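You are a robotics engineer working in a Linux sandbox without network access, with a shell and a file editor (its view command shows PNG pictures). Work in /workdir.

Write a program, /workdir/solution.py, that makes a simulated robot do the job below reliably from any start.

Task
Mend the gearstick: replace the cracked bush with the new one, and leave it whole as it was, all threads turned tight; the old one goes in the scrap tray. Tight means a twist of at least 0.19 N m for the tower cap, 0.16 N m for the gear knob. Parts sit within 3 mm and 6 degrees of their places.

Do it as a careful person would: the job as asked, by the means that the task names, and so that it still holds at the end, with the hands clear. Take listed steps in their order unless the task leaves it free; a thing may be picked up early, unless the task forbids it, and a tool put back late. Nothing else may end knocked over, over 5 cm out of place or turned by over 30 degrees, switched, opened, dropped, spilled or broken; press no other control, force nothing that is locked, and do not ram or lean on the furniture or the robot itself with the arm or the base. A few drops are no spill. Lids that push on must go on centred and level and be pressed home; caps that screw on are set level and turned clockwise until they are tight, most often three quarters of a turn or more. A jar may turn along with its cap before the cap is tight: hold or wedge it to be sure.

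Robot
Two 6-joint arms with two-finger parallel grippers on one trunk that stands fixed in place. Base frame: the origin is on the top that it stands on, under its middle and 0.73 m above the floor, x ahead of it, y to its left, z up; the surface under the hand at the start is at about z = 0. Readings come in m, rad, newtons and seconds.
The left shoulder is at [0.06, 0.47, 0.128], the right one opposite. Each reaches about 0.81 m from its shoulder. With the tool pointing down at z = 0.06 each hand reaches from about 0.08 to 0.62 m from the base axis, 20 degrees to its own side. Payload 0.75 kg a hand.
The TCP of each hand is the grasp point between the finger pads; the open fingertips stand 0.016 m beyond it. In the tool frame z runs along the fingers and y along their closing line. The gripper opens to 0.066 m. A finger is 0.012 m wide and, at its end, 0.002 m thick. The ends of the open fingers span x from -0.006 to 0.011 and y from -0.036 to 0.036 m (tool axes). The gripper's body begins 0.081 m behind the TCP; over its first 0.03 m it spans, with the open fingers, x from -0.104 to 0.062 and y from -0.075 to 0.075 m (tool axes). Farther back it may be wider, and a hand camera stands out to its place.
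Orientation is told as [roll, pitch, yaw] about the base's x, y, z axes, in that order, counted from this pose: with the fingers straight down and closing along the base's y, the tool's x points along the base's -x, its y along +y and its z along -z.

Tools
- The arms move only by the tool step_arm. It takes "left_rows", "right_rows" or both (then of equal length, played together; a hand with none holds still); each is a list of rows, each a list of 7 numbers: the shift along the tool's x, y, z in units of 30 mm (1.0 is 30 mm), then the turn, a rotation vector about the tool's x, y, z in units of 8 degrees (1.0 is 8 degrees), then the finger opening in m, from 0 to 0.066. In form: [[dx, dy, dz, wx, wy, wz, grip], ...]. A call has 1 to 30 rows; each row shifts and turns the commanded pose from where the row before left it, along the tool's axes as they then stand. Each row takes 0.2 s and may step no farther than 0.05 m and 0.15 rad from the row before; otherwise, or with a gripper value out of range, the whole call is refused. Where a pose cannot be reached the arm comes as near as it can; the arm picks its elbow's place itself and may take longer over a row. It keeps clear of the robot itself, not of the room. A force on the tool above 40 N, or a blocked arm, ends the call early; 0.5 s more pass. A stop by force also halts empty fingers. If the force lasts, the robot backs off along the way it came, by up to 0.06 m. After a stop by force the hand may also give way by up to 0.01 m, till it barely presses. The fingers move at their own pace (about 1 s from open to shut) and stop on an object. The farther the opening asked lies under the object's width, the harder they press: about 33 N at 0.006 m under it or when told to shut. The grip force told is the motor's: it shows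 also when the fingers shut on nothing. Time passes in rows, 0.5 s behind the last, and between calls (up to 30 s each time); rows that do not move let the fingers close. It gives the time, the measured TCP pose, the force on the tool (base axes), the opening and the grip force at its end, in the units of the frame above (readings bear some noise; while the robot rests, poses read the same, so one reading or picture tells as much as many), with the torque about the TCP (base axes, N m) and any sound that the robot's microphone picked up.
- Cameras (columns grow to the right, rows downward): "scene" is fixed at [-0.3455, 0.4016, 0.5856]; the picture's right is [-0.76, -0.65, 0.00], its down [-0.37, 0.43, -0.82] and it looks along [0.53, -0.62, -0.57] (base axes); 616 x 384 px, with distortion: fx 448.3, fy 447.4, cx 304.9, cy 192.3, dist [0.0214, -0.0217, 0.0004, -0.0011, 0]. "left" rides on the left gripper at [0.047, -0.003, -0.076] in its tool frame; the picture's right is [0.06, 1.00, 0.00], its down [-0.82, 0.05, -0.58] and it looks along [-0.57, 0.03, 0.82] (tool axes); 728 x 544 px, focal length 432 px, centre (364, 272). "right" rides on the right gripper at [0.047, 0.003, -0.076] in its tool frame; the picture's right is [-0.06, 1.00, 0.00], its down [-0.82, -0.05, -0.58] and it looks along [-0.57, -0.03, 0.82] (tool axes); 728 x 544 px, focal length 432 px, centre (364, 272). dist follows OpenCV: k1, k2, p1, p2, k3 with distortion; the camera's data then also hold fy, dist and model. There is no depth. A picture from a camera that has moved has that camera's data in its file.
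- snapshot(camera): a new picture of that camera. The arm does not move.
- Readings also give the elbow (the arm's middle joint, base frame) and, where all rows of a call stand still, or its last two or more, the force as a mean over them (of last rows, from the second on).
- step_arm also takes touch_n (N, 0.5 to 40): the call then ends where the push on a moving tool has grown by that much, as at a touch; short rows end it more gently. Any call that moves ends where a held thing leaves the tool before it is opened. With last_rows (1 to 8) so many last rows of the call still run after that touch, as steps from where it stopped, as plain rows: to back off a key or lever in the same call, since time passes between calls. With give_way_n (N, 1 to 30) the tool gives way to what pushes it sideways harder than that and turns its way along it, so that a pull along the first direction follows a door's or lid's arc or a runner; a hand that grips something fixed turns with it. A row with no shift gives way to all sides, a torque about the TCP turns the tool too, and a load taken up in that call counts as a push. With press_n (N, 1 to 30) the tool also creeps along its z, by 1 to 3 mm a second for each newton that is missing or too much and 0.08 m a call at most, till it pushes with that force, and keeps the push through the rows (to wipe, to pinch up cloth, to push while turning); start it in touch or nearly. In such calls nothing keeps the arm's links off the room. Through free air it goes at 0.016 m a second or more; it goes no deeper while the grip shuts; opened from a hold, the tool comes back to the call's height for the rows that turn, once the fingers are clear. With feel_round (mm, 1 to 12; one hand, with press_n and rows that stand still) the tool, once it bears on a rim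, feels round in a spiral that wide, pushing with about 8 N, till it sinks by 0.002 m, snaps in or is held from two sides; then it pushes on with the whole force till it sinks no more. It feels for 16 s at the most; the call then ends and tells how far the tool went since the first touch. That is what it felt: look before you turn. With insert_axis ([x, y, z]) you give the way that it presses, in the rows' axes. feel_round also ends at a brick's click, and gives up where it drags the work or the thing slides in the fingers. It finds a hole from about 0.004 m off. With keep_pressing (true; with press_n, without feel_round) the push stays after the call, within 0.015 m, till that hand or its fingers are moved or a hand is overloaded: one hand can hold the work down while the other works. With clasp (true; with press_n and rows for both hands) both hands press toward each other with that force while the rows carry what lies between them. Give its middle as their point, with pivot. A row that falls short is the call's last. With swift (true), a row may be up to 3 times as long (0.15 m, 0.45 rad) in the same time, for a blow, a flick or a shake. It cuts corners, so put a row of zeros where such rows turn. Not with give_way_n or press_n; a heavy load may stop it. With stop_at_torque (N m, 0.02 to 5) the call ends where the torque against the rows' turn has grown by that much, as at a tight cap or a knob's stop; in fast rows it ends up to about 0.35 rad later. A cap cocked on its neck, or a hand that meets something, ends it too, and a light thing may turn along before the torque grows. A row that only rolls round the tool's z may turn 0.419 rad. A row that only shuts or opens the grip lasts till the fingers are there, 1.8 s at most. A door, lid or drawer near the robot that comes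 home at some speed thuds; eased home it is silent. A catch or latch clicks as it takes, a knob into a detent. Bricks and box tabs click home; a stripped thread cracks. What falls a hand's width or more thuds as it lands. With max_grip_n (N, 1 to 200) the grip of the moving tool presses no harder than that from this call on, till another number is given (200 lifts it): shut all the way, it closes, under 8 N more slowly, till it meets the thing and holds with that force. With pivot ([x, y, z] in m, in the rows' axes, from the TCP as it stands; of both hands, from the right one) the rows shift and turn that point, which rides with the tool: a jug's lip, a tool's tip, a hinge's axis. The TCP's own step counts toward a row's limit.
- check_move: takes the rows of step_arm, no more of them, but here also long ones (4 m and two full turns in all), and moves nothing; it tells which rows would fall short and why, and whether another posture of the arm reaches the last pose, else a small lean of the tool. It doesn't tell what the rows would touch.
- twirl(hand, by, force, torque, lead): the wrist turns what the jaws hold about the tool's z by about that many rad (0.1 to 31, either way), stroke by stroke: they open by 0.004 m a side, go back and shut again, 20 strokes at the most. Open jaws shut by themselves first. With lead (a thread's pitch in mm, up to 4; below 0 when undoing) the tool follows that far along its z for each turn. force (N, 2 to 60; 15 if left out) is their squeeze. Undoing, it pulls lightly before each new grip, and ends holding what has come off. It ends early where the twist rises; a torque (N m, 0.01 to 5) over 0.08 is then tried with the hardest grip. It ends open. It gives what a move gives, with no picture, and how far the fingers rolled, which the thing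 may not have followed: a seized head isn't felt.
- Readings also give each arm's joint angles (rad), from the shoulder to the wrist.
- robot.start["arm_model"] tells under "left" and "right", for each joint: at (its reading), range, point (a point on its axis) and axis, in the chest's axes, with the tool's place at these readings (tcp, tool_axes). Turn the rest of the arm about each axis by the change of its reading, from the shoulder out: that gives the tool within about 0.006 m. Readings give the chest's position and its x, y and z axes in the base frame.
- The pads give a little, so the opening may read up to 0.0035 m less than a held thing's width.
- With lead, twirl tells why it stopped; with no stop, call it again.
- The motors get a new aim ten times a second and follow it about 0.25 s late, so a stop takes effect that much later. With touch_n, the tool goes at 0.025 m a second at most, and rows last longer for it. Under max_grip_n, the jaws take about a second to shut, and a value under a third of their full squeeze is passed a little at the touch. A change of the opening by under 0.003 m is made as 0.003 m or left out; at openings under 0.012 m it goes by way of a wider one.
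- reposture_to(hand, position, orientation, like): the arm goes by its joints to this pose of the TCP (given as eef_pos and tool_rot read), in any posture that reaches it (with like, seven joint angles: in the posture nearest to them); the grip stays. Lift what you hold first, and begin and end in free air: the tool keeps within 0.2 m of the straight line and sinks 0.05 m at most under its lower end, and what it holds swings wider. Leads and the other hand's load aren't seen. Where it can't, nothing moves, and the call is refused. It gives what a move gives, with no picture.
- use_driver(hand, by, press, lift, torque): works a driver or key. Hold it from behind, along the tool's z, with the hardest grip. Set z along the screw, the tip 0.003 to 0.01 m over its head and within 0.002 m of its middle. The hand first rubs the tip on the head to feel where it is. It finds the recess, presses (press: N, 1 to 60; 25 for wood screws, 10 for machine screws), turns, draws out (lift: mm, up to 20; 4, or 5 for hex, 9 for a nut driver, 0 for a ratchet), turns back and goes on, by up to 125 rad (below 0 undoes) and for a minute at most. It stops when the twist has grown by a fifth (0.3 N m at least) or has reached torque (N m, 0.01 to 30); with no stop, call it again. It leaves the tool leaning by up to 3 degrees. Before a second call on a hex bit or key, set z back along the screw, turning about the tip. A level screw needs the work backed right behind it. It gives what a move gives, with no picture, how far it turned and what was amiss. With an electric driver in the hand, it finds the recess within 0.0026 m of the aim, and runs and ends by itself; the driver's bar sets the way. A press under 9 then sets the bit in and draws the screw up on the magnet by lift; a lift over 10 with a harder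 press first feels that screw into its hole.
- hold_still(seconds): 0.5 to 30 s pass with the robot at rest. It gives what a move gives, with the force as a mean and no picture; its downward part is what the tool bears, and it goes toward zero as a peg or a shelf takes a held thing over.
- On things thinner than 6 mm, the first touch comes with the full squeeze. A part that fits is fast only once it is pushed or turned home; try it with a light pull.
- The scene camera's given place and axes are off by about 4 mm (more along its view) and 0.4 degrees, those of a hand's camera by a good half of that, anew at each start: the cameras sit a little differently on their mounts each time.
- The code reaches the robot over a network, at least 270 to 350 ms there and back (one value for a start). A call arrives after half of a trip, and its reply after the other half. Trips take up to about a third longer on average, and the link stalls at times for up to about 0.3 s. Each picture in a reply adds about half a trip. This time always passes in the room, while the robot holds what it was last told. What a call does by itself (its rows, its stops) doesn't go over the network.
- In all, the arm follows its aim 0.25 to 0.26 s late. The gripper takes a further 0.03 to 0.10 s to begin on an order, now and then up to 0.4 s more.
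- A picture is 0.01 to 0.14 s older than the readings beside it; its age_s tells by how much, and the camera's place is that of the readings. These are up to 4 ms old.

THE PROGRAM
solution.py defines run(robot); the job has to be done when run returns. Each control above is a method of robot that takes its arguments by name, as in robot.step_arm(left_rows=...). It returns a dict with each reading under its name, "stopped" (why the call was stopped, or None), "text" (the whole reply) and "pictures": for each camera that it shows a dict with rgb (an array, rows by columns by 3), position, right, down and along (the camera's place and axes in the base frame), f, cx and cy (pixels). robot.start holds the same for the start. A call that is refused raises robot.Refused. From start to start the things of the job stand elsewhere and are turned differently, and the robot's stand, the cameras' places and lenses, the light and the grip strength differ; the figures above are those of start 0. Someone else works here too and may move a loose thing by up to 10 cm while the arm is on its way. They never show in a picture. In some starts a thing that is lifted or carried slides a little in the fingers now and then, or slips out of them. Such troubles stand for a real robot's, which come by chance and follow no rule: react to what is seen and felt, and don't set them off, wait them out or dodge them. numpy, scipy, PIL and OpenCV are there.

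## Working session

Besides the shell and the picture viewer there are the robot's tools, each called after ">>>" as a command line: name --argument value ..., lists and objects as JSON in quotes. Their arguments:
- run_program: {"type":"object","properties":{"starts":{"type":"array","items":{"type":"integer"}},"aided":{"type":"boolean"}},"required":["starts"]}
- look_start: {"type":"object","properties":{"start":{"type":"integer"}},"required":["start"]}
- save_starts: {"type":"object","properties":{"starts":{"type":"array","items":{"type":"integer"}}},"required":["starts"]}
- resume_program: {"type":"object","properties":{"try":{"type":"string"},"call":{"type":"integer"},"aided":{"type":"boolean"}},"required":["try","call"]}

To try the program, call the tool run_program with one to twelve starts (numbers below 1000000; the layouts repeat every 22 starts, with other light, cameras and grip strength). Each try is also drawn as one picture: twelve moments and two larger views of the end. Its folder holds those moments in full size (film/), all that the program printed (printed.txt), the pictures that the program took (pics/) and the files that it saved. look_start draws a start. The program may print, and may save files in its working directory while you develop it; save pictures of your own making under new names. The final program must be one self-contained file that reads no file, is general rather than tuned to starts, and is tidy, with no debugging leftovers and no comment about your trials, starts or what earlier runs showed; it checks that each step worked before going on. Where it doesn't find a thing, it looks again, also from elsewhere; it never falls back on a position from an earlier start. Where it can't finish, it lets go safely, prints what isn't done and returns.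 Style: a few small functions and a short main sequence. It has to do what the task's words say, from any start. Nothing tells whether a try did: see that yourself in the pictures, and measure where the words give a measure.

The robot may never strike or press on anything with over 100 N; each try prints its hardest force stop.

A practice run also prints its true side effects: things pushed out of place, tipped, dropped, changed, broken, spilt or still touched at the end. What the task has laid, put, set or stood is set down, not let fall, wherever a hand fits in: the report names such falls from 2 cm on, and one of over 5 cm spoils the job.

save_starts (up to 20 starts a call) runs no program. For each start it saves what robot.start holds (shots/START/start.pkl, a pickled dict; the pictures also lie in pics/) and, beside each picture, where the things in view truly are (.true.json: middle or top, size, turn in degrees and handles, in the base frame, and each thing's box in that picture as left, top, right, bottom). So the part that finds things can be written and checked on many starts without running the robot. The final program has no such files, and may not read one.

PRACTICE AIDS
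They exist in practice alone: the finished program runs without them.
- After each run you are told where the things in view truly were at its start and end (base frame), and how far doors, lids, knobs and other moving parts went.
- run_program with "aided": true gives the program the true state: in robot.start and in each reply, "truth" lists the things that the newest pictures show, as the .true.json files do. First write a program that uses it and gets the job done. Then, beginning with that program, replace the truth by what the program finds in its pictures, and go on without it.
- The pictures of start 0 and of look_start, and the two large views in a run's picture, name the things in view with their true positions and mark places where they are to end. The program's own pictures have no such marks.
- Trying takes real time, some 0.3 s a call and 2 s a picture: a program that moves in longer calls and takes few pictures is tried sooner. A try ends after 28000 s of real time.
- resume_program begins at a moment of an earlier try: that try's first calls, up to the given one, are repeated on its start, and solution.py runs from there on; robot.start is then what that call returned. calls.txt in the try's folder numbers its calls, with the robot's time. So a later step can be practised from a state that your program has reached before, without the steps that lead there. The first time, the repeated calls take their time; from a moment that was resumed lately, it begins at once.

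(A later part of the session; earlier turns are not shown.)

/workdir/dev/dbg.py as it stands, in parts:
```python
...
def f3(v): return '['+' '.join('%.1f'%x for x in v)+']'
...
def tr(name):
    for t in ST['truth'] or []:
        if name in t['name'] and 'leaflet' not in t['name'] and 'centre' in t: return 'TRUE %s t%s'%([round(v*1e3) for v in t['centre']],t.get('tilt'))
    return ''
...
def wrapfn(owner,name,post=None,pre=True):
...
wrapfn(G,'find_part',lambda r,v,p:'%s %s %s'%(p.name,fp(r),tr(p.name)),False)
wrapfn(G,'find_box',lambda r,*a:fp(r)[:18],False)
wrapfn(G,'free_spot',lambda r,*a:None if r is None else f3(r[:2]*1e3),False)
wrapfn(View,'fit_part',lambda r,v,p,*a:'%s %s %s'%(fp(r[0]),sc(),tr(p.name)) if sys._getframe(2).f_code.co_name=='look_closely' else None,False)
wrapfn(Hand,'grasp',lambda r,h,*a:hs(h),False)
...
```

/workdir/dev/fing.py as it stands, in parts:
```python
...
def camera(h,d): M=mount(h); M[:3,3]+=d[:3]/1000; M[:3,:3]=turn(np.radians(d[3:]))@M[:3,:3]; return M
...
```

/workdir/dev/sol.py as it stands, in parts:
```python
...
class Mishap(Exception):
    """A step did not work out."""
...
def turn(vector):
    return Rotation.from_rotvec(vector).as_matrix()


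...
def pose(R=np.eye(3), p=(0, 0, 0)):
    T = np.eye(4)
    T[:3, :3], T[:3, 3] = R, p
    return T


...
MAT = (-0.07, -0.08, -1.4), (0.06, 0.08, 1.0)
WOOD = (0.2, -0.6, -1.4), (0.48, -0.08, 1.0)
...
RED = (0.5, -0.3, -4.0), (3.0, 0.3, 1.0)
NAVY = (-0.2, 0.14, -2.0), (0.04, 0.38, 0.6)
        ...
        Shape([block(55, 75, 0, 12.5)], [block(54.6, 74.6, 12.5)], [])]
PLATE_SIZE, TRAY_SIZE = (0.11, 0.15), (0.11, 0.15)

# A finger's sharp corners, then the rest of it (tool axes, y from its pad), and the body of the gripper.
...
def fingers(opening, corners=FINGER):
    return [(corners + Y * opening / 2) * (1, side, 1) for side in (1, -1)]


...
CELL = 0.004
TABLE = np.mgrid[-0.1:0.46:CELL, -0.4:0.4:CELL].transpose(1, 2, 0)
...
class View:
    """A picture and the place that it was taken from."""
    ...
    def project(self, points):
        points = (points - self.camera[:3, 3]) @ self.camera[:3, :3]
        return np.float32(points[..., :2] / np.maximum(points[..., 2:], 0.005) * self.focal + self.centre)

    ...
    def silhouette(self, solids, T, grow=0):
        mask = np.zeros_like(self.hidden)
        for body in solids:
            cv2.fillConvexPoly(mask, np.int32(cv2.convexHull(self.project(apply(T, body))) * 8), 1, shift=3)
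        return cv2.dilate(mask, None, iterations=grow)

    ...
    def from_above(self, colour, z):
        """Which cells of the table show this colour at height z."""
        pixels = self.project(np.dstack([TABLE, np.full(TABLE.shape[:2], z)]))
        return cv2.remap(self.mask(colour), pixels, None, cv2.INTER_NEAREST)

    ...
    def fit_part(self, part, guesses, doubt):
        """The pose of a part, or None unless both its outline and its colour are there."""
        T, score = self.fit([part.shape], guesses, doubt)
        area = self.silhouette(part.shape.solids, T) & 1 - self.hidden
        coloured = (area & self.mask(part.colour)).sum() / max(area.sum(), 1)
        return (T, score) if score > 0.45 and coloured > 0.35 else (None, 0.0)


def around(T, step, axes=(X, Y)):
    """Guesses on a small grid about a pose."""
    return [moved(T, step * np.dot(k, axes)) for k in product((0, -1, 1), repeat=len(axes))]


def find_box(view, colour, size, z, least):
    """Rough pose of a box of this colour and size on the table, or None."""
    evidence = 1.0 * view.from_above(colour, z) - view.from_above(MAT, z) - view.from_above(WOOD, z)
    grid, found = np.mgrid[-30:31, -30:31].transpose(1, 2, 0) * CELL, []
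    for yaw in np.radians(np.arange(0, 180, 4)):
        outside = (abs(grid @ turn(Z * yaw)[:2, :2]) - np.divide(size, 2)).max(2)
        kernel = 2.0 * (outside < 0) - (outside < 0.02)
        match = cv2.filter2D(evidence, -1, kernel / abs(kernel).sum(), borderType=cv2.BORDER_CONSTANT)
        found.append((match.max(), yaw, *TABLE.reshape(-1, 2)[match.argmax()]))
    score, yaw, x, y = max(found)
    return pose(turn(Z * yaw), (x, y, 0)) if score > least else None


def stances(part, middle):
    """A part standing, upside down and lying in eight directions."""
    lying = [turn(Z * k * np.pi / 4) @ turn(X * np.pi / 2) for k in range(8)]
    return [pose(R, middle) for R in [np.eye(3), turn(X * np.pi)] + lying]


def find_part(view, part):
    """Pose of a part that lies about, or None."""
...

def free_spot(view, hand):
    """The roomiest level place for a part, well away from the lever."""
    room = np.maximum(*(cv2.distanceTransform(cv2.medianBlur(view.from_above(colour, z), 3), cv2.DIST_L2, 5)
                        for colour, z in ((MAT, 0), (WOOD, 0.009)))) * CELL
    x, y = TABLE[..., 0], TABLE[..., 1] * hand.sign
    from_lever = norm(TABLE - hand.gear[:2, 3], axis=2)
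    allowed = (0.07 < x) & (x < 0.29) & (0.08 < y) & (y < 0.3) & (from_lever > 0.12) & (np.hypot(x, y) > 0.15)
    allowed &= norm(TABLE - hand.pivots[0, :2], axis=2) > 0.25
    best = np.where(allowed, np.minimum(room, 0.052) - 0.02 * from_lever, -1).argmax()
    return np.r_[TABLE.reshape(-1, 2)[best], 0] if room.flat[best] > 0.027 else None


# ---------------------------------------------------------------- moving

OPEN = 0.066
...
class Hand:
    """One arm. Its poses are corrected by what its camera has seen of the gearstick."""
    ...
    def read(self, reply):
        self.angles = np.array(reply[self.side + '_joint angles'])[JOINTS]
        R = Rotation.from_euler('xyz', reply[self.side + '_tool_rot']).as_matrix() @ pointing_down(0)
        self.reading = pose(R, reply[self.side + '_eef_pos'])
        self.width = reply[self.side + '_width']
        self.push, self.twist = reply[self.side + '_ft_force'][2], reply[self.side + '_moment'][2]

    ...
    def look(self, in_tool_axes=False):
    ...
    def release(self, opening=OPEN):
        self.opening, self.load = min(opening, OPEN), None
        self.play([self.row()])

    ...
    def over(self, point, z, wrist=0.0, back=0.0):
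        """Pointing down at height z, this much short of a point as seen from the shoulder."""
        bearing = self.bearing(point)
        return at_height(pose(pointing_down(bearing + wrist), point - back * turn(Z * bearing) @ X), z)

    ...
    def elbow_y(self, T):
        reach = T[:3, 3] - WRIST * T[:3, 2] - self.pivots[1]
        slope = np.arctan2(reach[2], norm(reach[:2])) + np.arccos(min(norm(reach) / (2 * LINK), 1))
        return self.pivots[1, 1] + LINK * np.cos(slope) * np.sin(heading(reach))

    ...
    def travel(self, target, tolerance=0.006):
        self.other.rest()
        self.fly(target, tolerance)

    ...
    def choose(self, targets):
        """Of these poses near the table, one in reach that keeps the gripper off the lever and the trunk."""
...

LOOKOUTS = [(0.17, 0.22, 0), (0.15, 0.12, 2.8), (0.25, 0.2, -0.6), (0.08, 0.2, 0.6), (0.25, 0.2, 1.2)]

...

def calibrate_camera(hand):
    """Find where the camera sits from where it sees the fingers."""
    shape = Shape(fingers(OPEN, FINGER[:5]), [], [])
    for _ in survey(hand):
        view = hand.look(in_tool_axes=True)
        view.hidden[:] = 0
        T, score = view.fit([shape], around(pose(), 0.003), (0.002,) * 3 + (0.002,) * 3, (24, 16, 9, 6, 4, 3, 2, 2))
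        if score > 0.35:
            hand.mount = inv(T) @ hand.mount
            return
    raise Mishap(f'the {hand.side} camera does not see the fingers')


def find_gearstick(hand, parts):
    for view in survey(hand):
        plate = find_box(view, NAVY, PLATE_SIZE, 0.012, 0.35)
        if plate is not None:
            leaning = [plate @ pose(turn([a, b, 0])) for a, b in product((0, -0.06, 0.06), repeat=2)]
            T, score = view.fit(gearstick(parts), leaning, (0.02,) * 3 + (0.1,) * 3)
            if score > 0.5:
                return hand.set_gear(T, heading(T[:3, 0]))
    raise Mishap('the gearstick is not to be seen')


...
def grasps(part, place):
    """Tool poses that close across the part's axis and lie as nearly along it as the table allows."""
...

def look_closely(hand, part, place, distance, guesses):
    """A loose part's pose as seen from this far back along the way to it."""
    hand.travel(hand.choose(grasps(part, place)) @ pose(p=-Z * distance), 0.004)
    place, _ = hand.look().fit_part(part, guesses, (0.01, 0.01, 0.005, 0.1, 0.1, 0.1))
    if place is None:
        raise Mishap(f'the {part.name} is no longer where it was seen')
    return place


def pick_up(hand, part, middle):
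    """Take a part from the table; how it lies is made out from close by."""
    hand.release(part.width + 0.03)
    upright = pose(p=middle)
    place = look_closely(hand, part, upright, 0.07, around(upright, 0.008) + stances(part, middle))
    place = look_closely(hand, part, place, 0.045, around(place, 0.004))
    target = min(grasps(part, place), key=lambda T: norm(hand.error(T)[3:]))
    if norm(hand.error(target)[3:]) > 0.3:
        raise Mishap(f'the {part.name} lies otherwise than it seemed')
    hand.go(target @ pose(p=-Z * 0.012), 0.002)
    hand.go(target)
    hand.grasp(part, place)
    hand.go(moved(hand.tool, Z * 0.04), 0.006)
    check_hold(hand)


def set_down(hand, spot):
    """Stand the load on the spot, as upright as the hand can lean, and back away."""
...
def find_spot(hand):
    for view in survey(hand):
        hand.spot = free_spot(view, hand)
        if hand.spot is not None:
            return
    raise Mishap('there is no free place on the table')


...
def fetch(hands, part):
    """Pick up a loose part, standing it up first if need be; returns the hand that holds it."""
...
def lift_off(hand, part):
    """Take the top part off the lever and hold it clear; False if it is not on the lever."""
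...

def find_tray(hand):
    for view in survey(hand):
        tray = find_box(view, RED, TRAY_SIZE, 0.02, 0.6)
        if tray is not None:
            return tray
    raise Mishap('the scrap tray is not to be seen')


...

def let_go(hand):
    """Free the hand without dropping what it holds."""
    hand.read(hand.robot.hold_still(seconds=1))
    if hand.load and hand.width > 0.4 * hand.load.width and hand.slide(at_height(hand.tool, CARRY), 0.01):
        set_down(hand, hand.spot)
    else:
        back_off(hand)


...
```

```bash
cd /workdir; dev/L | cut -c1-220 | head -150
```

```text
 0 0 calibrate right
 8 12 calibrate_camera [-2.9 -0.9 1.6] ax[-0.1 0.2 89.8]sc0.67
 8 12 find_gearstick right
 9 12 find_box [192.0 -4.0 0.0] a
 11 16 locate sc0.78 g[188.0 -17.6] yaw175.0 skew[-1.7 2.9 0.0] sag0.5 TRUE [180,-15,31] t0
 13 20 locate sc0.84 g[179.2 -12.9] yaw175.3 skew[-1.7 2.1 0.0] sag-3.2 TRUE [180,-15,31] t0
 13 20 calibrate left
 20 30 calibrate_camera [1.7 -2.7 -2.7] ax[-0.1 -0.1 89.8]sc0.70
 20 30 find_gearstick left
 21 30 find_box [184.0 -12.0 0.0] 
 23 35 locate sc0.80 g[177.0 -16.0] yaw-1.2 skew[-1.4 1.1 -0.0] sag0.9 TRUE [180,-15,31] t0
 25 38 locate sc0.80 g[179.7 -16.7] yaw-1.1 skew[-1.2 0.2 -0.0] sag-1.9 TRUE [180,-15,31] t0
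 25 38 take_off gear knob
 28 43 free_spot [236.0 108.0]
 28 43 lift_off gear knob left
 31 47 locate sc0.79 g[180.5 -17.2] yaw-0.2 skew[-1.2 0.2 0.9] sag-1.5 TRUE [180,-15,31] t0
 31 47 height_on_lever gear knob 0.4 sc0.89 TRUE [180,-15,169] t0
 38 59 grasp l p[180.3 -16.6 177.0] w36.3 Fz3 Mz-0.09 q7 -2.85
 48 78 grasp l p[180.3 -17.3 179.0] w36.5 Fz0 Mz-0.10 q7 -2.86
 55 92 grasp l p[181.4 -18.4 180.4] w36.1 Fz0 Mz-0.13 q7 -2.86
 62 107 grasp l p[180.1 -17.8 179.6] w36.3 Fz-0 Mz-0.08 q7 -2.86
 67 116 slide False to 192 l p[180.0 -20.2 183.5] w36.3 Fz1 Mz0.10 q7 2.84
 74 128 grasp l p[181.0 -17.3 181.5] w36.5 Fz4 Mz0.10 q7 -2.85
 79 137 slide False to 194 l p[180.4 -18.7 185.2] w36.5 Fz4 Mz0.15 q7 2.81
 83 145 grasp l p[180.4 -16.7 180.9] w36.1 Fz-1 Mz0.07 q7 -2.87
 89 155 slide False to 194 l p[180.1 -18.3 182.0] w36.1 Fz6 Mz0.03 q7 2.82
 94 164 grasp l p[180.9 -16.9 185.0] w36.3 Fz-0 Mz0.05 q7 -2.86
 99 173 slide True to 199 l p[180.6 -17.0 204.6] w36.3 Fz-7 Mz0.03 q7 2.83
 101 176 slide True to 220 l p[180.4 -16.9 219.6] w36.3 Fz-8 Mz0.04 q7 2.83
 102 176 check_hold [0.2 -0.1 8.2] tilt0.5 sc0.91 l p[180.4 -16.9 219.6] w36.3 Fz-8 Mz0.04 q7 2.83 TRUE [181,-15,211] t1
 102 176 set_down left
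 114 196 slide False to 7 l p[236.1 107.4 28.4] w36.3 Fz2 Mz-0.03 q7 0.08
 117 200 take_off gaiter
 120 204 free_spot [228.0 220.0]
 120 204 lift_off gaiter left
 123 209 locate sc0.79 g[180.5 -17.2] yaw-0.0 skew[-1.2 0.2 0.9] sag-1.5 TRUE [180,-15,31] t0
 123 209 height_on_lever gaiter 0.3 sc0.85 TRUE [180,-15,113] t0
 134 226 grasp l p[180.3 -17.3 113.4] w42.9 Fz0 Mz0.05 q7 -0.01
 142 236 slide True to 220 l p[180.7 -17.5 220.7] w42.9 Fz-9 Mz0.13 q7 -0.02
 143 236 check_hold [1.0 -0.1 -0.5] tilt1.2 sc0.83 l p[180.7 -17.5 220.7] w42.9 Fz-9 Mz0.13 q7 -0.02 TRUE [181,-15,221] t0
 143 236 set_down left
 153 252 slide False to -1 l p[229.1 217.9 23.5] w42.9 Fz3 Mz-0.10 q7 -0.05
 156 256 take_off tower cap
 159 260 free_spot [172.0 188.0]
 159 260 lift_off tower cap left
 162 264 locate sc0.76 g[180.6 -17.4] yaw-0.2 skew[-1.2 0.2 0.9] sag-1.4 TRUE [180,-15,31] t0
 162 264 height_on_lever tower cap -0.2 sc0.65 TRUE [180,-15,77] t0
 171 278 grasp l p[180.0 -16.8 85.0] w51.7 Fz0 Mz0.15 q7 -2.85
 177 291 grasp l p[180.6 -17.9 87.9] w51.9 Fz-0 Mz-0.13 q7 -2.86
 183 304 grasp l p[180.6 -17.7 89.6] w51.7 Fz0 Mz-0.08 q7 -2.86
 187 311 slide False to 103 l p[179.9 -17.0 91.8] w51.7 Fz-5 Mz0.12 q7 2.84
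 196 326 grasp l p[179.9 -16.7 91.9] w51.9 Fz3 Mz-0.10 q7 -2.85
 200 333 slide True to 105 l p[179.7 -16.5 99.8] w51.9 Fz-6 Mz0.11 q7 2.83
 209 344 slide True to 220 l p[178.9 -16.3 225.0] w51.9 Fz-9 Mz0.11 q7 2.82
 210 344 check_hold [-0.0 0.0 9.6] tilt0.3 sc0.75 l p[178.9 -16.3 225.0] w51.9 Fz-9 Mz0.11 q7 2.82 TRUE [179,-15,215] t0
 210 344 set_down left
 219 361 slide False to 12 l p[171.8 188.5 41.1] w51.9 Fz1 Mz0.09 q7 -0.10
 222 365 take_off spring
 225 369 free_spot [288.0 140.0]
 225 369 lift_off spring left
 228 373 locate sc0.70 g[180.5 -17.3] yaw-0.1 skew[-1.2 0.2 0.9] sag-2.2 TRUE [180,-15,31] t0
 228 373 height_on_lever spring -0.6 sc0.89 TRUE [180,-16,82] t0
 235 386 grasp l p[181.8 -16.2 90.1] w17.4 Fz6 Mz0.09 q7 0.00
 244 398 slide True to 220 l p[182.8 -15.6 220.8] w17.4 Fz-8 Mz0.00 q7 -0.01
 245 398 check_hold [0.1 0.0 8.6] tilt3.0 sc0.78 l p[182.8 -15.6 220.8] w17.4 Fz-8 Mz0.00 q7 -0.01 TRUE [183,-14,213] t0
 245 398 set_down left
 258 416 slide False to -3 l p[287.3 140.8 13.7] w17.4 Fz3 Mz-0.01 q7 -0.07
 261 420 scrap cracked bush
 267 430 free_spot [284.0 -80.0]
 267 430 lift_off cracked bush right
 269 433 locate sc0.84 g[176.6 -13.5] yaw179.5 skew[-1.8 2.1 4.2] sag-3.0 TRUE [180,-15,31] t0
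 269 433 height_on_lever cracked bush -0.9 sc0.76 TRUE [180,-15,64] t0
 276 444 grasp r p[176.2 -13.6 81.7] w30.1 Fz4 Mz-0.15 q7 0.05
 286 457 slide True to 220 r p[176.3 -13.2 219.3] w30.1 Fz-5 Mz-0.11 q7 0.06
 287 457 check_hold [-2.1 -0.1 18.5] tilt-2.0 sc0.91 r p[176.3 -13.2 219.3] w30.1 Fz-5 Mz-0.11 q7 0.06 TRUE [180,-14,202] t1
 290 462 find_box None
 293 469 find_box None
 296 478 find_box None
 299 484 find_box None
 302 488 find_box None
 302 488 MISHAP the scrap tray is not to be seen
 302 488 let_go right
 309 498 slide True to 220 r p[249.5 -199.3 223.9] w30.1 Fz3 Mz-0.12 q7 -1.16
 309 498 set_down right
 321 514 slide False to 8 r p[282.6 -81.6 27.6] w30.1 Fz3 Mz0.04 q7 0.05
 324 519 scrap cracked bush
 328 525 free_spot [176.0 -140.0]
 328 525 lift_off cracked bush right
 330 527 locate sc0.76 g[177.0 -13.7] yaw179.5 skew[-1.8 2.1 4.2] sag-3.3 TRUE [180,-15,31] t0
 330 527 height_on_lever cracked bush None sc0.56 TRUE [285,-82,10] t0
 332 531 find_part cracked bush [280.4 -83.5 11.8] ax[-1.5 -1.3 88.0] TRUE [285,-82,10] t0
 332 531 free_spot [176.0 -140.0]
 332 531 pick_up cracked bush right
 339 540 fit_part [283.7 -79.4 9.1] ax[-0.6 0.1 89.4] sc0.77 TRUE [285,-82,10] t0
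 342 542 fit_part [283.1 -79.8 9.7] ax[-0.3 0.1 89.7] sc0.79 TRUE [285,-82,10] t0
 345 548 grasp r p[283.6 -80.8 28.1] w29.9 Fz1 Mz0.06 q7 0.05
 347 550 check_hold [-1.0 -0.1 19.5] tilt-1.8 sc0.91 r p[283.3 -81.2 64.2] w29.9 Fz-5 Mz-0.01 q7 0.05 TRUE [286,-84,46] t0
 351 556 find_box None
 354 564 find_box None
 357 573 find_box None
 360 578 find_box None
 363 582 find_box None
 363 582 MISHAP the scrap tray is not to be seen
 363 582 let_go right
 370 592 slide True to 220 r p[249.5 -197.3 223.5] w29.9 Fz3 Mz0.02 q7 -1.17
 370 592 set_down right
 383 610 slide False to 9 r p[175.5 -141.5 26.8] w30.1 Fz4 Mz0.05 q7 -0.32
 386 614 scrap cracked bush
 389 618 free_spot [284.0 -80.0]
 389 618 lift_off cracked bush right
 391 621 locate sc0.77 g[176.8 -13.2] yaw179.5 skew[-1.8 2.1 4.2] sag-3.5 TRUE [180,-15,31] t0
 391 621 height_on_lever cracked bush None sc0.57 TRUE [179,-143,10] t0
 393 624 find_part cracked bush [174.0 -142.5 9.2] ax[-1.0 -0.5 88.9] TRUE [179,-143,10] t0
 393 624 free_spot [284.0 -80.0]
 393 624 pick_up cracked bush right
 398 630 fit_part [174.9 -141.0 7.9] ax[-0.7 0.1 89.3] sc0.78 TRUE [179,-143,10] t0
 401 633 fit_part [175.1 -141.0 8.6] ax[-0.5 0.0 89.5] sc0.79 TRUE [179,-143,10] t0
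 408 644 grasp r p[175.7 -140.9 25.5] w30.6 Fz0 Mz-0.15 q7 -0.31
 410 645 check_hold [-0.6 -0.1 16.9] tilt-2.5 sc0.93 r p[176.3 -142.7 62.0] w30.6 Fz-5 Mz0.07 q7 -0.30 TRUE [180,-145,47] t1
 413 650 find_box None
 416 658 find_box None
 419 667 find_box None
 422 672 find_box None
 425 676 find_box None
 425 676 MISHAP the scrap tray is not to be seen
 425 676 let_go right
 432 686 slide True to 220 r p[249.1 -197.9 222.3] w30.6 Fz4 Mz-0.12 q7 -1.17
 432 686 set_down right
 444 703 slide False to 7 r p[282.5 -82.8 24.7] w30.6 Fz2 Mz0.11 q7 0.05
 447 708 scrap cracked bush
 451 713 free_spot [176.0 -140.0]
 451 713 lift_off cracked bush right
 453 716 locate sc0.77 g[176.7 -13.6] yaw179.5 skew[-1.8 2.1 4.2] sag-3.1 TRUE [180,-15,31] t0
 453 716 height_on_lever cracked bush None sc0.53 TRUE [285,-85,10] t0
 455 719 find_part cracked bush [278.7 -86.3 12.3] ax[-1.5 -0.2 88.4] TRUE [285,-85,10] t0
 455 719 free_spot [148.0 -136.0]
 455 719 pick_up cracked bush right
 462 728 fit_part [282.4 -82.9 8.8] ax[-0.6 0.3 89.4] sc0.78 TRUE [285,-85,10] t0
 465 731 fit_part [282.4 -82.6 9.9] ax[-0.4 0.0 89.6] sc0.78 TRUE [285,-85,10] t0
 468 737 grasp r p[282.8 -84.9 24.8] w30.6 Fz4 Mz0.15 q7 0.05
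 470 738 check_hold [-2.8 -0.0 15.9] tilt-2.0 sc0.89 r p[282.5 -85.2 62.0] w30.6 Fz-6 Mz0.08 q7 0.05 TRUE [286,-86,47] t0
 474 745 find_box None
 477 753 find_box None
 480 761 find_box None
 483 767 find_box None
 486 771 find_box None
 486 771 MISHAP the scrap tray is not to be seen
 486 771 let_go right
 492 780 slide True to 220 r p[250.0 -198.5 225.1] w30.6 Fz3 Mz-0.05 q7 -1.16
 492 780 set_down right
```

```bash
cd /workdir; cat > dev/V <<'E'
#!/usr/bin/env python3
"""V run n1 n2 ... : pictures with the best fits drawn in"""
import sys,glob,pickle,numpy as np,cv2,argparse
a=argparse.ArgumentParser();a.add_argument('run');a.add_argument('n',nargs='+',type=int);a.add_argument('-c',type=int,default=3);a.add_argument('-s',type=float,default=0.7);a.add_argument('-z',type=int,default=0);a.add_argument('-N',action='store_true');a=a.parse_args()
d=sorted(glob.glob('/workdir/runs/%s*'%a.run))[-1]; S,F=pickle.load(open(d+'/fits.pkl','rb')); pics=sorted(glob.glob(d+'/pics/*.png'),key=lambda f:int(f.split('/')[-1].split('_')[0]))
pics=[p for p in pics if not p.split('/')[-1].startswith('000')]; ims=[]
for n in a.n:
    i=min(range(len(S)),key=lambda i:abs(S[i]['n']-n)); im=cv2.imread(pics[i]); fs=[f for f in F if f['n']==S[i]['n']]
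    k=2 if a.z else 1; im=cv2.resize(im,None,fx=k,fy=k,interpolation=cv2.INTER_CUBIC)
    for f,c in zip(fs*(not a.N),[(0,255,255),(255,0,255),(255,255,0),(0,0,255)]*9):
        for u in f['uv'].astype(float): cv2.circle(im,(int(u[0]*k+(k-1)/2+.5),int(u[1]*k+(k-1)/2+.5)),0 if k==1 else 1,c,-1)
    if a.z and fs:
        c=np.clip(fs[-1]['uv'].astype(float).mean(0)*2,(a.z,a.z),(1456-a.z,1088-a.z)).astype(int); im=im[c[1]-a.z:c[1]+a.z,c[0]-a.z:c[0]+a.z]
    im=cv2.resize(im[::-1,::-1].copy(),None,fx=a.s,fy=a.s,interpolation=cv2.INTER_AREA); cv2.putText(im,'%d '%S[i]['n']+' '.join('%.2f'%f['score'] for f in fs[:5]),(3,14),0,.45,(0,255,255)); ims.append(im)
while len(ims)%min(a.c,len(ims)): ims.append(ims[0]*0)
cv2.imwrite('/workdir/pics/m.png',np.vstack([np.hstack(ims[i:i+a.c]) for i in range(0,len(ims),a.c)]))
E
chmod +x dev/V; dev/V 028 267 290 293 296 299 302
```

```text
(no output)
```

View /workdir/pics/m.png

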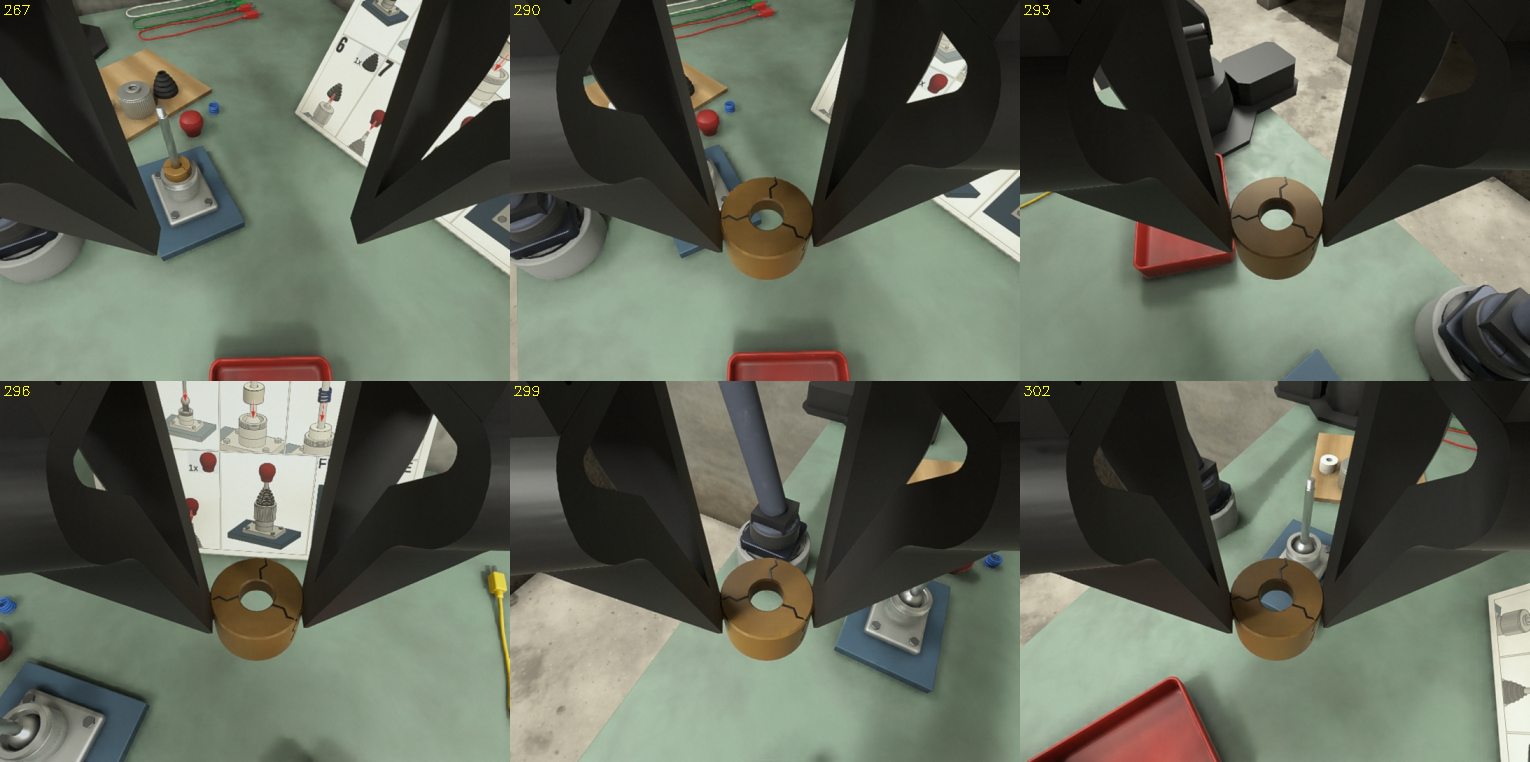

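```bash
cd /workdir; cat > dev/t11.py <<'E'
import sys,pickle; sys.path.insert(0,'dev')
from sol import *
from types import SimpleNamespace as NS
st=pickle.load(open('shots/0/start.pkl','rb')); H=Hand(NS(start=st),'left'); pic=st['pictures']['left']
v=View(pic,H.mount,np.zeros(3)); hid=v.silhouette(fingers(OPEN),pose(),3); clear=cv2.erode(1-hid,None,iterations=22,borderValue=0,borderType=cv2.BORDER_CONSTANT)
x,y=TABLE[...,0],TABLE[...,1]
want=(x>-0.05)&(x<0.37)&(y>-0.04)&(y<0.38)&(np.hypot(x,y)>0.06)&(np.hypot(x-.06,y-.47)>0.13)
core=want&(x<0.3)&(y>0.08)&(y<0.29)
def cov(c):
    T=H.over(np.array([c[0],c[1],0]),Zs,c[2]); v.camera=T@H.mount
    P=np.dstack([TABLE,np.full(x.shape,0.02)])
    m=cv2.remap(clear,v.project(P),None,cv2.INTER_NEAREST)>0
    return m&(norm(P-v.camera[:3,3],axis=2)<0.55)
for Zs in (0.3,0.35):
    C=[c for c in product(np.arange(0.04,0.31,0.03),np.arange(0.07,0.35,0.03),np.arange(-2.8,2.81,0.4)) if H.elbow_y(H.over(np.array([c[0],c[1],0]),Zs,c[2]))<0.505 and 0.2<np.hypot(c[0]-.06,c[1]-.47)<0.41 and np.hypot(c[0],c[1])>0.17]
    M=np.array([cov(c)[want] for c in C]); w=(1+4*core)[want].astype(float); left=w.copy(); print(Zs,len(C))
    for k in range(6):
        ok=np.array([abs(c[2])<0.5 for c in C]) if k==0 else 1
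        i=((M@left)*ok).argmax(); left=left*~M[i]; print(np.round(C[i],2),'left all %.2f core %.2f'%((left>0).mean(),(left>1).sum()/core.sum()))
E
python3 dev/t11.py
```

```text
0.3 735
[ 0.19  0.25 -0.4 ] left all 0.43 core 0.31
[ 0.25  0.31 -2.  ] left all 0.13 core 0.00
[ 0.22  0.16 -2.8 ] left all 0.03 core 0.00
[0.13 0.19 0.8 ] left all 0.01 core 0.00
[ 0.16  0.22 -0.  ] left all 0.00 core 0.00
[ 0.04  0.19 -1.6 ] left all 0.00 core 0.00
0.35 810
[ 0.16  0.25 -0.  ] left all 0.38 core 0.27
[ 0.19  0.19 -2.4 ] left all 0.07 core 0.00
[0.19 0.19 1.6 ] left all 0.01 core 0.00
[ 0.07  0.22 -0.  ] left all 0.00 core 0.00
[0.04 0.19 0.8 ] left all 0.00 core 0.00
[ 0.04  0.19 -2.8 ] left all 0.00 core 0.00
```

```bash
cd /workdir; cat > dev/ed.py <<'E'
P='/workdir/dev/sol.py'
s=open(P).read()
def sub(a,b,new):
    global s
    i=s.index(a); j=s.index(b,i+1); s=s[:i]+new+s[j:]; open(P,'w').write(s)
def rep(a,b):
    global s
    assert s.count(a)==1,(a,s.count(a)); s=s.replace(a,b); open(P,'w').write(s)
E
cd dev; python3 - <<'E'
from ed import *
sub("LOOKOUTS = ","def calibrate_camera",'''LOOKOUTS = [(0.16, 0.24, 0), (0.19, 0.19, -2.4), (0.19, 0.19, 1.6), (0.07, 0.21, 0)]      # x, y and wrist angle


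def survey(hand):
    """Views that between them cover the hand's side of the table."""
    for x, y, wrist in LOOKOUTS:
        hand.travel(hand.over(np.array([x, y * hand.sign, 0]), 0.35, wrist * hand.sign), 0.015)
        yield hand.look()


''')
sub("def find_box(","def stances",'''def find_plate(view):
    """Rough pose of the gearstick's plate, or None."""
    evidence = 1.0 * view.from_above(NAVY, 0.012) - view.from_above(MAT, 0.012) - view.from_above(WOOD, 0.012)
    grid, found = np.mgrid[-30:31, -30:31].transpose(1, 2, 0) * CELL, []
    for yaw in np.radians(np.arange(0, 180, 4)):
        outside = (abs(grid @ turn(Z * yaw)[:2, :2]) - (0.055, 0.075)).max(2)
        kernel = 2.0 * (outside < 0) - (outside < 0.02)
        match = cv2.filter2D(evidence, -1, kernel / abs(kernel).sum(), borderType=cv2.BORDER_CONSTANT)
        found.append((match.max(), yaw, *TABLE.reshape(-1, 2)[match.argmax()]))
    score, yaw, x, y = max(found)
    return pose(turn(Z * yaw), (x, y, 0)) if score > 0.35 else None


''')
rep("find_box(view, NAVY, PLATE_SIZE, 0.012, 0.35)","find_plate(view)")
rep("PLATE_SIZE, TRAY_SIZE = (0.11, 0.15), (0.11, 0.15)\n","")
sub("def free_spot(","# ---------------------------------------------------------------- moving",'''def room_on(view, colour, z):
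    """For each cell of the table, how far this colour is seen to reach all round it."""
    return cv2.distanceTransform(cv2.medianBlur(view.from_above(colour, z), 3), cv2.DIST_L2, 5) * CELL


def best_cell(merit):
    """The middle of the cells that have the highest merit."""
    peak = TABLE.reshape(-1, 2)[merit.argmax()]
    return np.r_[TABLE[(merit > merit.max() - 0.002) & (norm(TABLE - peak, axis=2) < 0.04)].mean(0), 0]


def free_spot(view, hand):
    """The roomiest level place for a part within easy reach, or None."""
    room = np.maximum(room_on(view, MAT, 0), room_on(view, WOOD, 0.009))
    x, y = TABLE[..., 0], TABLE[..., 1] * hand.sign
    lever, trunk, shoulder = (norm(TABLE - p[:2], axis=2) for p in (hand.gear[:, 3], np.zeros(2), hand.pivots[0]))
    allowed = (0.05 < x) & (x < 0.3) & (y > 0.04) & (lever > 0.12) & (trunk > 0.15) & (shoulder > 0.25)
    merit = allowed * (np.minimum(room, 0.052) - 0.02 * lever)
    return np.r_[TABLE.reshape(-1, 2)[merit.argmax()], 0] if merit.max() > 0.028 else None


''')
sub("def find_tray(","def let_go",'''def reddest(view):
    """The middle of the biggest red patch on the right of the table, and the room there."""
    room = room_on(view, RED, 0.035) * (TABLE[..., 0] < 0.33) * (TABLE[..., 1] < -0.05)
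    return best_cell(room), room.max()


def centre_on_tray(hand, spot):
    """Go over the scrap tray from a place near it; returns a place well inside it, or None."""
    for _ in range(3):
        hand.travel(hand.over(spot, 0.25, back=0.025))
        spot, room = reddest(hand.look())
        if not 0.008 < room < 0.042:
            return spot if room > 0.008 else None
    return None


def find_tray(hand):
    for view in survey(hand):
        spot, room = reddest(view)
        spot = centre_on_tray(hand, spot) if room > 0.008 else None
        if spot is not None:
            return spot
    raise Mishap('the scrap tray is not to be seen')


def scrap(hands, part):
    hand = hands[1]
    find_spot(hand)
    spot = find_tray(hand)
    if not lift_off(hand, part):
        hand = fetch(hands[::-1], part)
    spot = centre_on_tray(hand, spot)
    spot = find_tray(hand) if spot is None else spot
    set_down(hand, spot)
    hand.travel(hand.over(spot, 0.16, back=0.02))
    view = hand.look()
    place = find_part(view, part)
    if place is None or view.from_above(RED, 0)[norm(TABLE - place[:2, 3], axis=2) < 0.04].mean() < 0.4:
        raise Mishap(f'the {part.name} is not in the tray')


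''')
sub("def look_closely(","    target = min(grasps",'''def approach(hand, part, place, distance):
    """A view from this far back along the way to a loose part."""
    hand.travel(hand.choose(grasps(part, place)) @ pose(p=-Z * distance), 0.004)
    return hand.look()


def pick_up(hand, part, middle):
    """Take a part from the table; how it lies is made out from close by."""
    hand.release(part.width + 0.03)
    place = find_part(approach(hand, part, pose(p=middle), 0.07), part)
    if place is not None:
        view = approach(hand, part, place, 0.045)
        place, _ = view.fit_part(part, around(place, 0.004), (0.01, 0.01, 0.005, 0.1, 0.1, 0.1))
    if place is None:
        raise Mishap(f'the {part.name} is no longer where it was seen')
''')
d=open('dbg.py').read()
d=d.replace("=='look_closely'","=='pick_up'").replace("'find_box'","'find_plate'")
d=d.replace("TW=[]\n","wrapfn(G,'reddest',lambda r,*a:'%s %.0f %s'%(f3(r[0]*1e3),r[1]*1e3,tr('tray')),False)\nTW=[]\n")
open('dbg.py','w').write(d)
E
./mk
```

```text
(no output)
```

>>> run_program --starts '[0]' --aided true

```text
start 0: the program ran to its end; ended at 682 s after 447 calls; force stops 0; side effects: none; picture: runs/029_start0/film.png
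truly, at the start (base frame, m): gearstick middle [0.18, -0.015, 0.031], turned -90.0 degrees; gear lever rod middle [0.18, -0.015, 0.093], turned -90.0 degrees; new bush middle [0.116, 0.21, 0.019], turned -60.0 degrees; lever gaiter middle [0.18, -0.015, 0.113], turned -90.0 degrees; tower cap middle [0.18, -0.015, 0.077], turned -90.0 degrees; gear knob middle [0.18, -0.015, 0.169], turned -90.0 degrees; yellow test lead middle [0.353, -0.48, 0.003]; blue test lead middle [0.353, -0.54, 0.003]; yellow plug middle [0.509, -0.46, 0.007], turned 90.0 degrees; yellow plug middle [0.509, -0.5, 0.007], turned 90.0 degrees; blue plug middle [0.509, -0.52, 0.007], turned 90.0 degrees; blue plug middle [0.509, -0.56, 0.007], turned 90.0 degrees; gearstick leaflet middle [0.549, -0.11, 0.133], turned -78.0 degrees; spare parts board middle [0.176, 0.254, 0.005], turned -69.0 degrees; scrap tray middle [0.156, -0.307, 0.018], turned -116.0 degrees
truly, at the end (base frame, m): gearstick middle [0.18, -0.015, 0.031], turned -90.0 degrees; gear lever rod middle [0.18, -0.015, 0.093], turned -89.0 degrees; new bush middle [0.115, 0.209, 0.019], turned -60.0 degrees; lever spring middle [0.182, 0.21, 0.017], turned -72.0 degrees; lever gaiter middle [0.238, 0.109, 0.019], turned -70.0 degrees; tower cap middle [0.056, 0.142, 0.023], turned 4.0 degrees; gear knob middle [0.29, 0.044, 0.019], turned -121.0 degrees; cracked bush middle [0.146, -0.317, 0.014], turned -105.0 degrees; scrap tray middle [0.156, -0.308, 0.018], turned -116.0 degrees; spare parts board middle [0.176, 0.253, 0.005], turned -69.0 degrees; yellow test lead middle [0.353, -0.48, 0.003]; blue test lead middle [0.353, -0.54, 0.003]; yellow plug middle [0.509, -0.46, 0.007], turned 90.0 degrees; yellow plug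 middle [0.509, -0.5, 0.007], turned 90.0 degrees; blue plug middle [0.509, -0.52, 0.007], turned 90.0 degrees; gearstick leaflet middle [0.549, -0.11, 0.133], turned -78.0 degrees
Trouble (scrap the cracked bush): the cracked bush is not in the tray
Trouble (scrap the cracked bush): the scrap tray is not to be seen
Trouble (scrap the cracked bush): the scrap tray is not to be seen
Trouble (scrap the cracked bush): the scrap tray is not to be seen
Trouble (scrap the cracked bush): the scrap tray is not to be seen
Not done: scrap the cracked bush, put on the new bush, put on the spring, put on the tower cap, put on the gaiter, put on the gear knob
```

```bash
cd /workdir; dev/L | cut -c1-200 > /tmp/l.txt; head -14 /tmp/l.txt; grep -E "free_spot|MISHAP" /tmp/l.txt | head -5; sed -n '/scrap cracked/,$p' /tmp/l.txt | head -130
```

```text
 0 0 calibrate right
 8 12 calibrate_camera [-2.8 -0.9 1.6] ax[-0.1 0.2 89.8]sc0.67
 8 12 find_gearstick right
 9 12 find_plate [192.0 0.0 0.0] ax
 12 18 locate sc0.78 g[187.9 -17.6] yaw175.0 skew[-1.6 2.9 0.0] sag0.5 TRUE [180,-15,31] t0
 14 22 locate sc0.84 g[179.4 -12.2] yaw175.4 skew[-1.7 2.0 0.0] sag-3.1 TRUE [180,-15,31] t0
 14 22 calibrate left
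 21 33 calibrate_camera [1.7 -2.7 -2.7] ax[-0.1 -0.1 89.8]sc0.67
 21 33 find_gearstick left
 22 33 find_plate [188.0 -12.0 0.0] 
 24 38 locate sc0.81 g[177.6 -16.2] yaw-1.0 skew[-1.5 1.1 0.0] sag0.3 TRUE [180,-15,31] t0
 26 41 locate sc0.78 g[179.7 -16.8] yaw-1.1 skew[-1.3 0.3 -0.0] sag-1.9 TRUE [180,-15,31] t0
 26 41 take_off gear knob
 29 46 free_spot [288.0 44.0]
 29 46 free_spot [288.0 44.0]
 121 209 free_spot [240.0 108.0]
 160 265 free_spot [56.0 140.0]
 231 383 free_spot [184.0 208.0]
 269 440 free_spot [292.0 -48.0]
 263 430 scrap cracked bush
 269 440 free_spot [292.0 -48.0]
 270 440 reddest [180.8 -258.8 0.0] 22 TRUE [156,-307,18] t0
 272 443 reddest [170.4 -274.4 0.0] 40 TRUE [156,-307,18] t0
 274 445 reddest [164.0 -281.3 0.0] 49 TRUE [156,-307,18] t0
 274 445 lift_off cracked bush right
 277 449 locate sc0.80 g[177.3 -13.0] yaw179.3 skew[-1.8 2.0 4.0] sag-3.0 TRUE [180,-15,31] t0
 277 449 height_on_lever cracked bush -2.0 sc0.68 TRUE [180,-15,64] t0
 284 461 grasp r p[176.8 -13.6 79.0] w30.6 Fz4 Mz0.03 q7 0.04
 294 473 slide True to 220 r p[177.3 -13.5 219.6] w30.6 Fz-5 Mz0.10 q7 0.05
 295 473 check_hold [-1.9 -0.0 15.5] tilt0.2 sc0.88 r p[177.3 -13.5 219.6] w30.6 Fz-5 Mz0.10 q7 0.05 TRUE [181,-15,205] t3
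 298 479 reddest [154.9 -294.7 0.0] 41 TRUE [156,-307,18] t0
 300 480 reddest [144.8 -308.8 0.0] 42 TRUE [156,-307,18] t0
 300 480 set_down right
 313 498 slide False to 6 r p[141.0 -314.5 17.3] w30.4 Fz-1 Mz-0.12 q7 0.04
 318 504 find_part cracked bush [230.9 142.2 22.1] ax[80.7 -9.2 -0.7] TRUE [146,-317,14] t0
 318 504 MISHAP the cracked bush is not in the tray
 318 504 scrap cracked bush
 321 509 free_spot [288.0 -60.0]
 322 509 reddest [183.4 -262.5 0.0] 23 TRUE [156,-308,18] t0
 324 512 reddest [173.0 -275.0 0.0] 39 TRUE [156,-308,18] t0
 326 514 reddest [168.0 -272.6 0.0] 39 TRUE [156,-308,18] t0
 328 516 reddest [168.0 -272.6 0.0] 39 TRUE [156,-308,18] t0
 331 522 reddest [183.5 -273.0 0.0] 35 TRUE [156,-308,18] t0
 334 529 reddest [168.0 -272.6 0.0] 39 TRUE [156,-308,18] t0
 336 531 reddest [168.0 -272.6 0.0] 39 TRUE [156,-308,18] t0
 337 531 reddest [168.0 -272.6 0.0] 39 TRUE [156,-308,18] t0
 339 536 reddest [182.4 -276.8 0.0] 37 TRUE [156,-308,18] t0
 341 540 reddest [168.0 -272.6 0.0] 39 TRUE [156,-308,18] t0
 343 541 reddest [168.0 -272.6 0.0] 39 TRUE [156,-308,18] t0
 344 541 reddest [168.0 -272.6 0.0] 39 TRUE [156,-308,18] t0
 346 545 reddest [142.0 -232.0 0.0] 14 TRUE [156,-308,18] t0
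 348 547 reddest [163.8 -268.2 0.0] 35 TRUE [156,-308,18] t0
 350 549 reddest [168.0 -272.6 0.0] 39 TRUE [156,-308,18] t0
 351 549 reddest [168.0 -272.6 0.0] 39 TRUE [156,-308,18] t0
 351 549 MISHAP the scrap tray is not to be seen
 351 549 scrap cracked bush
 353 552 free_spot [288.0 -60.0]
 354 552 reddest [179.7 -260.3 0.0] 22 TRUE [156,-308,18] t0
 356 555 reddest [169.3 -273.3 0.0] 39 TRUE [156,-308,18] t0
 358 557 reddest [168.0 -272.6 0.0] 39 TRUE [156,-308,18] t0
 359 557 reddest [168.0 -272.6 0.0] 39 TRUE [156,-308,18] t0
 362 564 reddest [184.0 -273.7 0.0] 35 TRUE [156,-308,18] t0
 365 571 reddest [168.0 -272.6 0.0] 39 TRUE [156,-308,18] t0
 367 573 reddest [170.5 -272.5 0.0] 39 TRUE [156,-308,18] t0
 368 573 reddest [170.5 -272.5 0.0] 39 TRUE [156,-308,18] t0
 370 577 reddest [182.0 -278.0 0.0] 38 TRUE [156,-308,18] t0
 372 581 reddest [168.0 -272.6 0.0] 39 TRUE [156,-308,18] t0
 374 583 reddest [168.0 -272.6 0.0] 39 TRUE [156,-308,18] t0
 375 583 reddest [168.0 -272.6 0.0] 39 TRUE [156,-308,18] t0
 377 587 reddest [143.0 -235.0 0.0] 16 TRUE [156,-308,18] t0
 379 589 reddest [156.0 -266.0 0.0] 38 TRUE [156,-308,18] t0
 381 591 reddest [167.4 -272.0 0.0] 39 TRUE [156,-308,18] t0
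 383 593 reddest [168.0 -272.0 0.0] 39 TRUE [156,-308,18] t0
 383 593 MISHAP the scrap tray is not to be seen
 383 593 scrap cracked bush
 385 596 free_spot [288.0 -60.0]
 386 596 reddest [162.8 -251.2 0.0] 22 TRUE [156,-308,18] t0
 388 599 reddest [169.3 -273.3 0.0] 39 TRUE [156,-308,18] t0
 390 600 reddest [169.5 -273.0 0.0] 39 TRUE [156,-308,18] t0
 391 600 reddest [169.5 -273.0 0.0] 39 TRUE [156,-308,18] t0
 394 608 reddest [184.0 -274.0 0.0] 37 TRUE [156,-308,18] t0
 397 615 reddest [169.8 -272.9 0.0] 39 TRUE [156,-308,18] t0
 399 616 reddest [169.5 -273.0 0.0] 39 TRUE [156,-308,18] t0
 400 616 reddest [169.5 -273.0 0.0] 39 TRUE [156,-308,18] t0
 402 621 reddest [182.0 -278.0 0.0] 38 TRUE [156,-308,18] t0
 404 625 reddest [168.0 -272.6 0.0] 39 TRUE [156,-308,18] t0
 406 627 reddest [165.3 -271.3 0.0] 39 TRUE [156,-308,18] t0
 407 627 reddest [166.3 -271.4 0.0] 39 TRUE [156,-308,18] t0
 409 630 reddest [146.0 -234.0 0.0] 14 TRUE [156,-308,18] t0
 411 633 reddest [164.3 -268.3 0.0] 35 TRUE [156,-308,18] t0
 413 635 reddest [168.0 -272.6 0.0] 39 TRUE [156,-308,18] t0
 414 635 reddest [170.0 -273.3 0.0] 39 TRUE [156,-308,18] t0
 414 635 MISHAP the scrap tray is not to be seen
 414 635 scrap cracked bush
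 416 638 free_spot [288.0 -60.0]
 417 638 reddest [166.8 -255.3 0.0] 23 TRUE [156,-308,18] t0
 419 641 reddest [168.0 -272.6 0.0] 39 TRUE [156,-308,18] t0
 421 643 reddest [168.0 -272.6 0.0] 39 TRUE [156,-308,18] t0
 422 643 reddest [168.0 -272.6 0.0] 39 TRUE [156,-308,18] t0
 425 650 reddest [182.4 -272.8 0.0] 37 TRUE [156,-308,18] t0
 428 657 reddest [168.0 -272.6 0.0] 39 TRUE [156,-308,18] t0
 430 659 reddest [168.0 -272.6 0.0] 39 TRUE [156,-308,18] t0
 431 659 reddest [168.0 -272.6 0.0] 39 TRUE [156,-308,18] t0
 433 664 reddest [182.4 -276.8 0.0] 37 TRUE [156,-308,18] t0
 435 668 reddest [169.8 -272.9 0.0] 39 TRUE [156,-308,18] t0
 437 669 reddest [168.0 -272.6 0.0] 39 TRUE [156,-308,18] t0
 438 669 reddest [169.5 -273.0 0.0] 39 TRUE [156,-308,18] t0
 440 673 reddest [145.3 -233.3 0.0] 14 TRUE [156,-308,18] t0
 442 675 reddest [164.9 -268.9 0.0] 35 TRUE [156,-308,18] t0
 444 677 reddest [173.0 -275.0 0.0] 39 TRUE [156,-308,18] t0
 446 679 reddest [168.0 -272.6 0.0] 39 TRUE [156,-308,18] t0
 446 679 MISHAP the scrap tray is not to be seen
 447 682 end cpu 17
447 681.6 s step_arm
```

```bash
cd /workdir; dev/V 029 298 300 318 326 -c 4 -s 0.65
```

```text
(no output)
```

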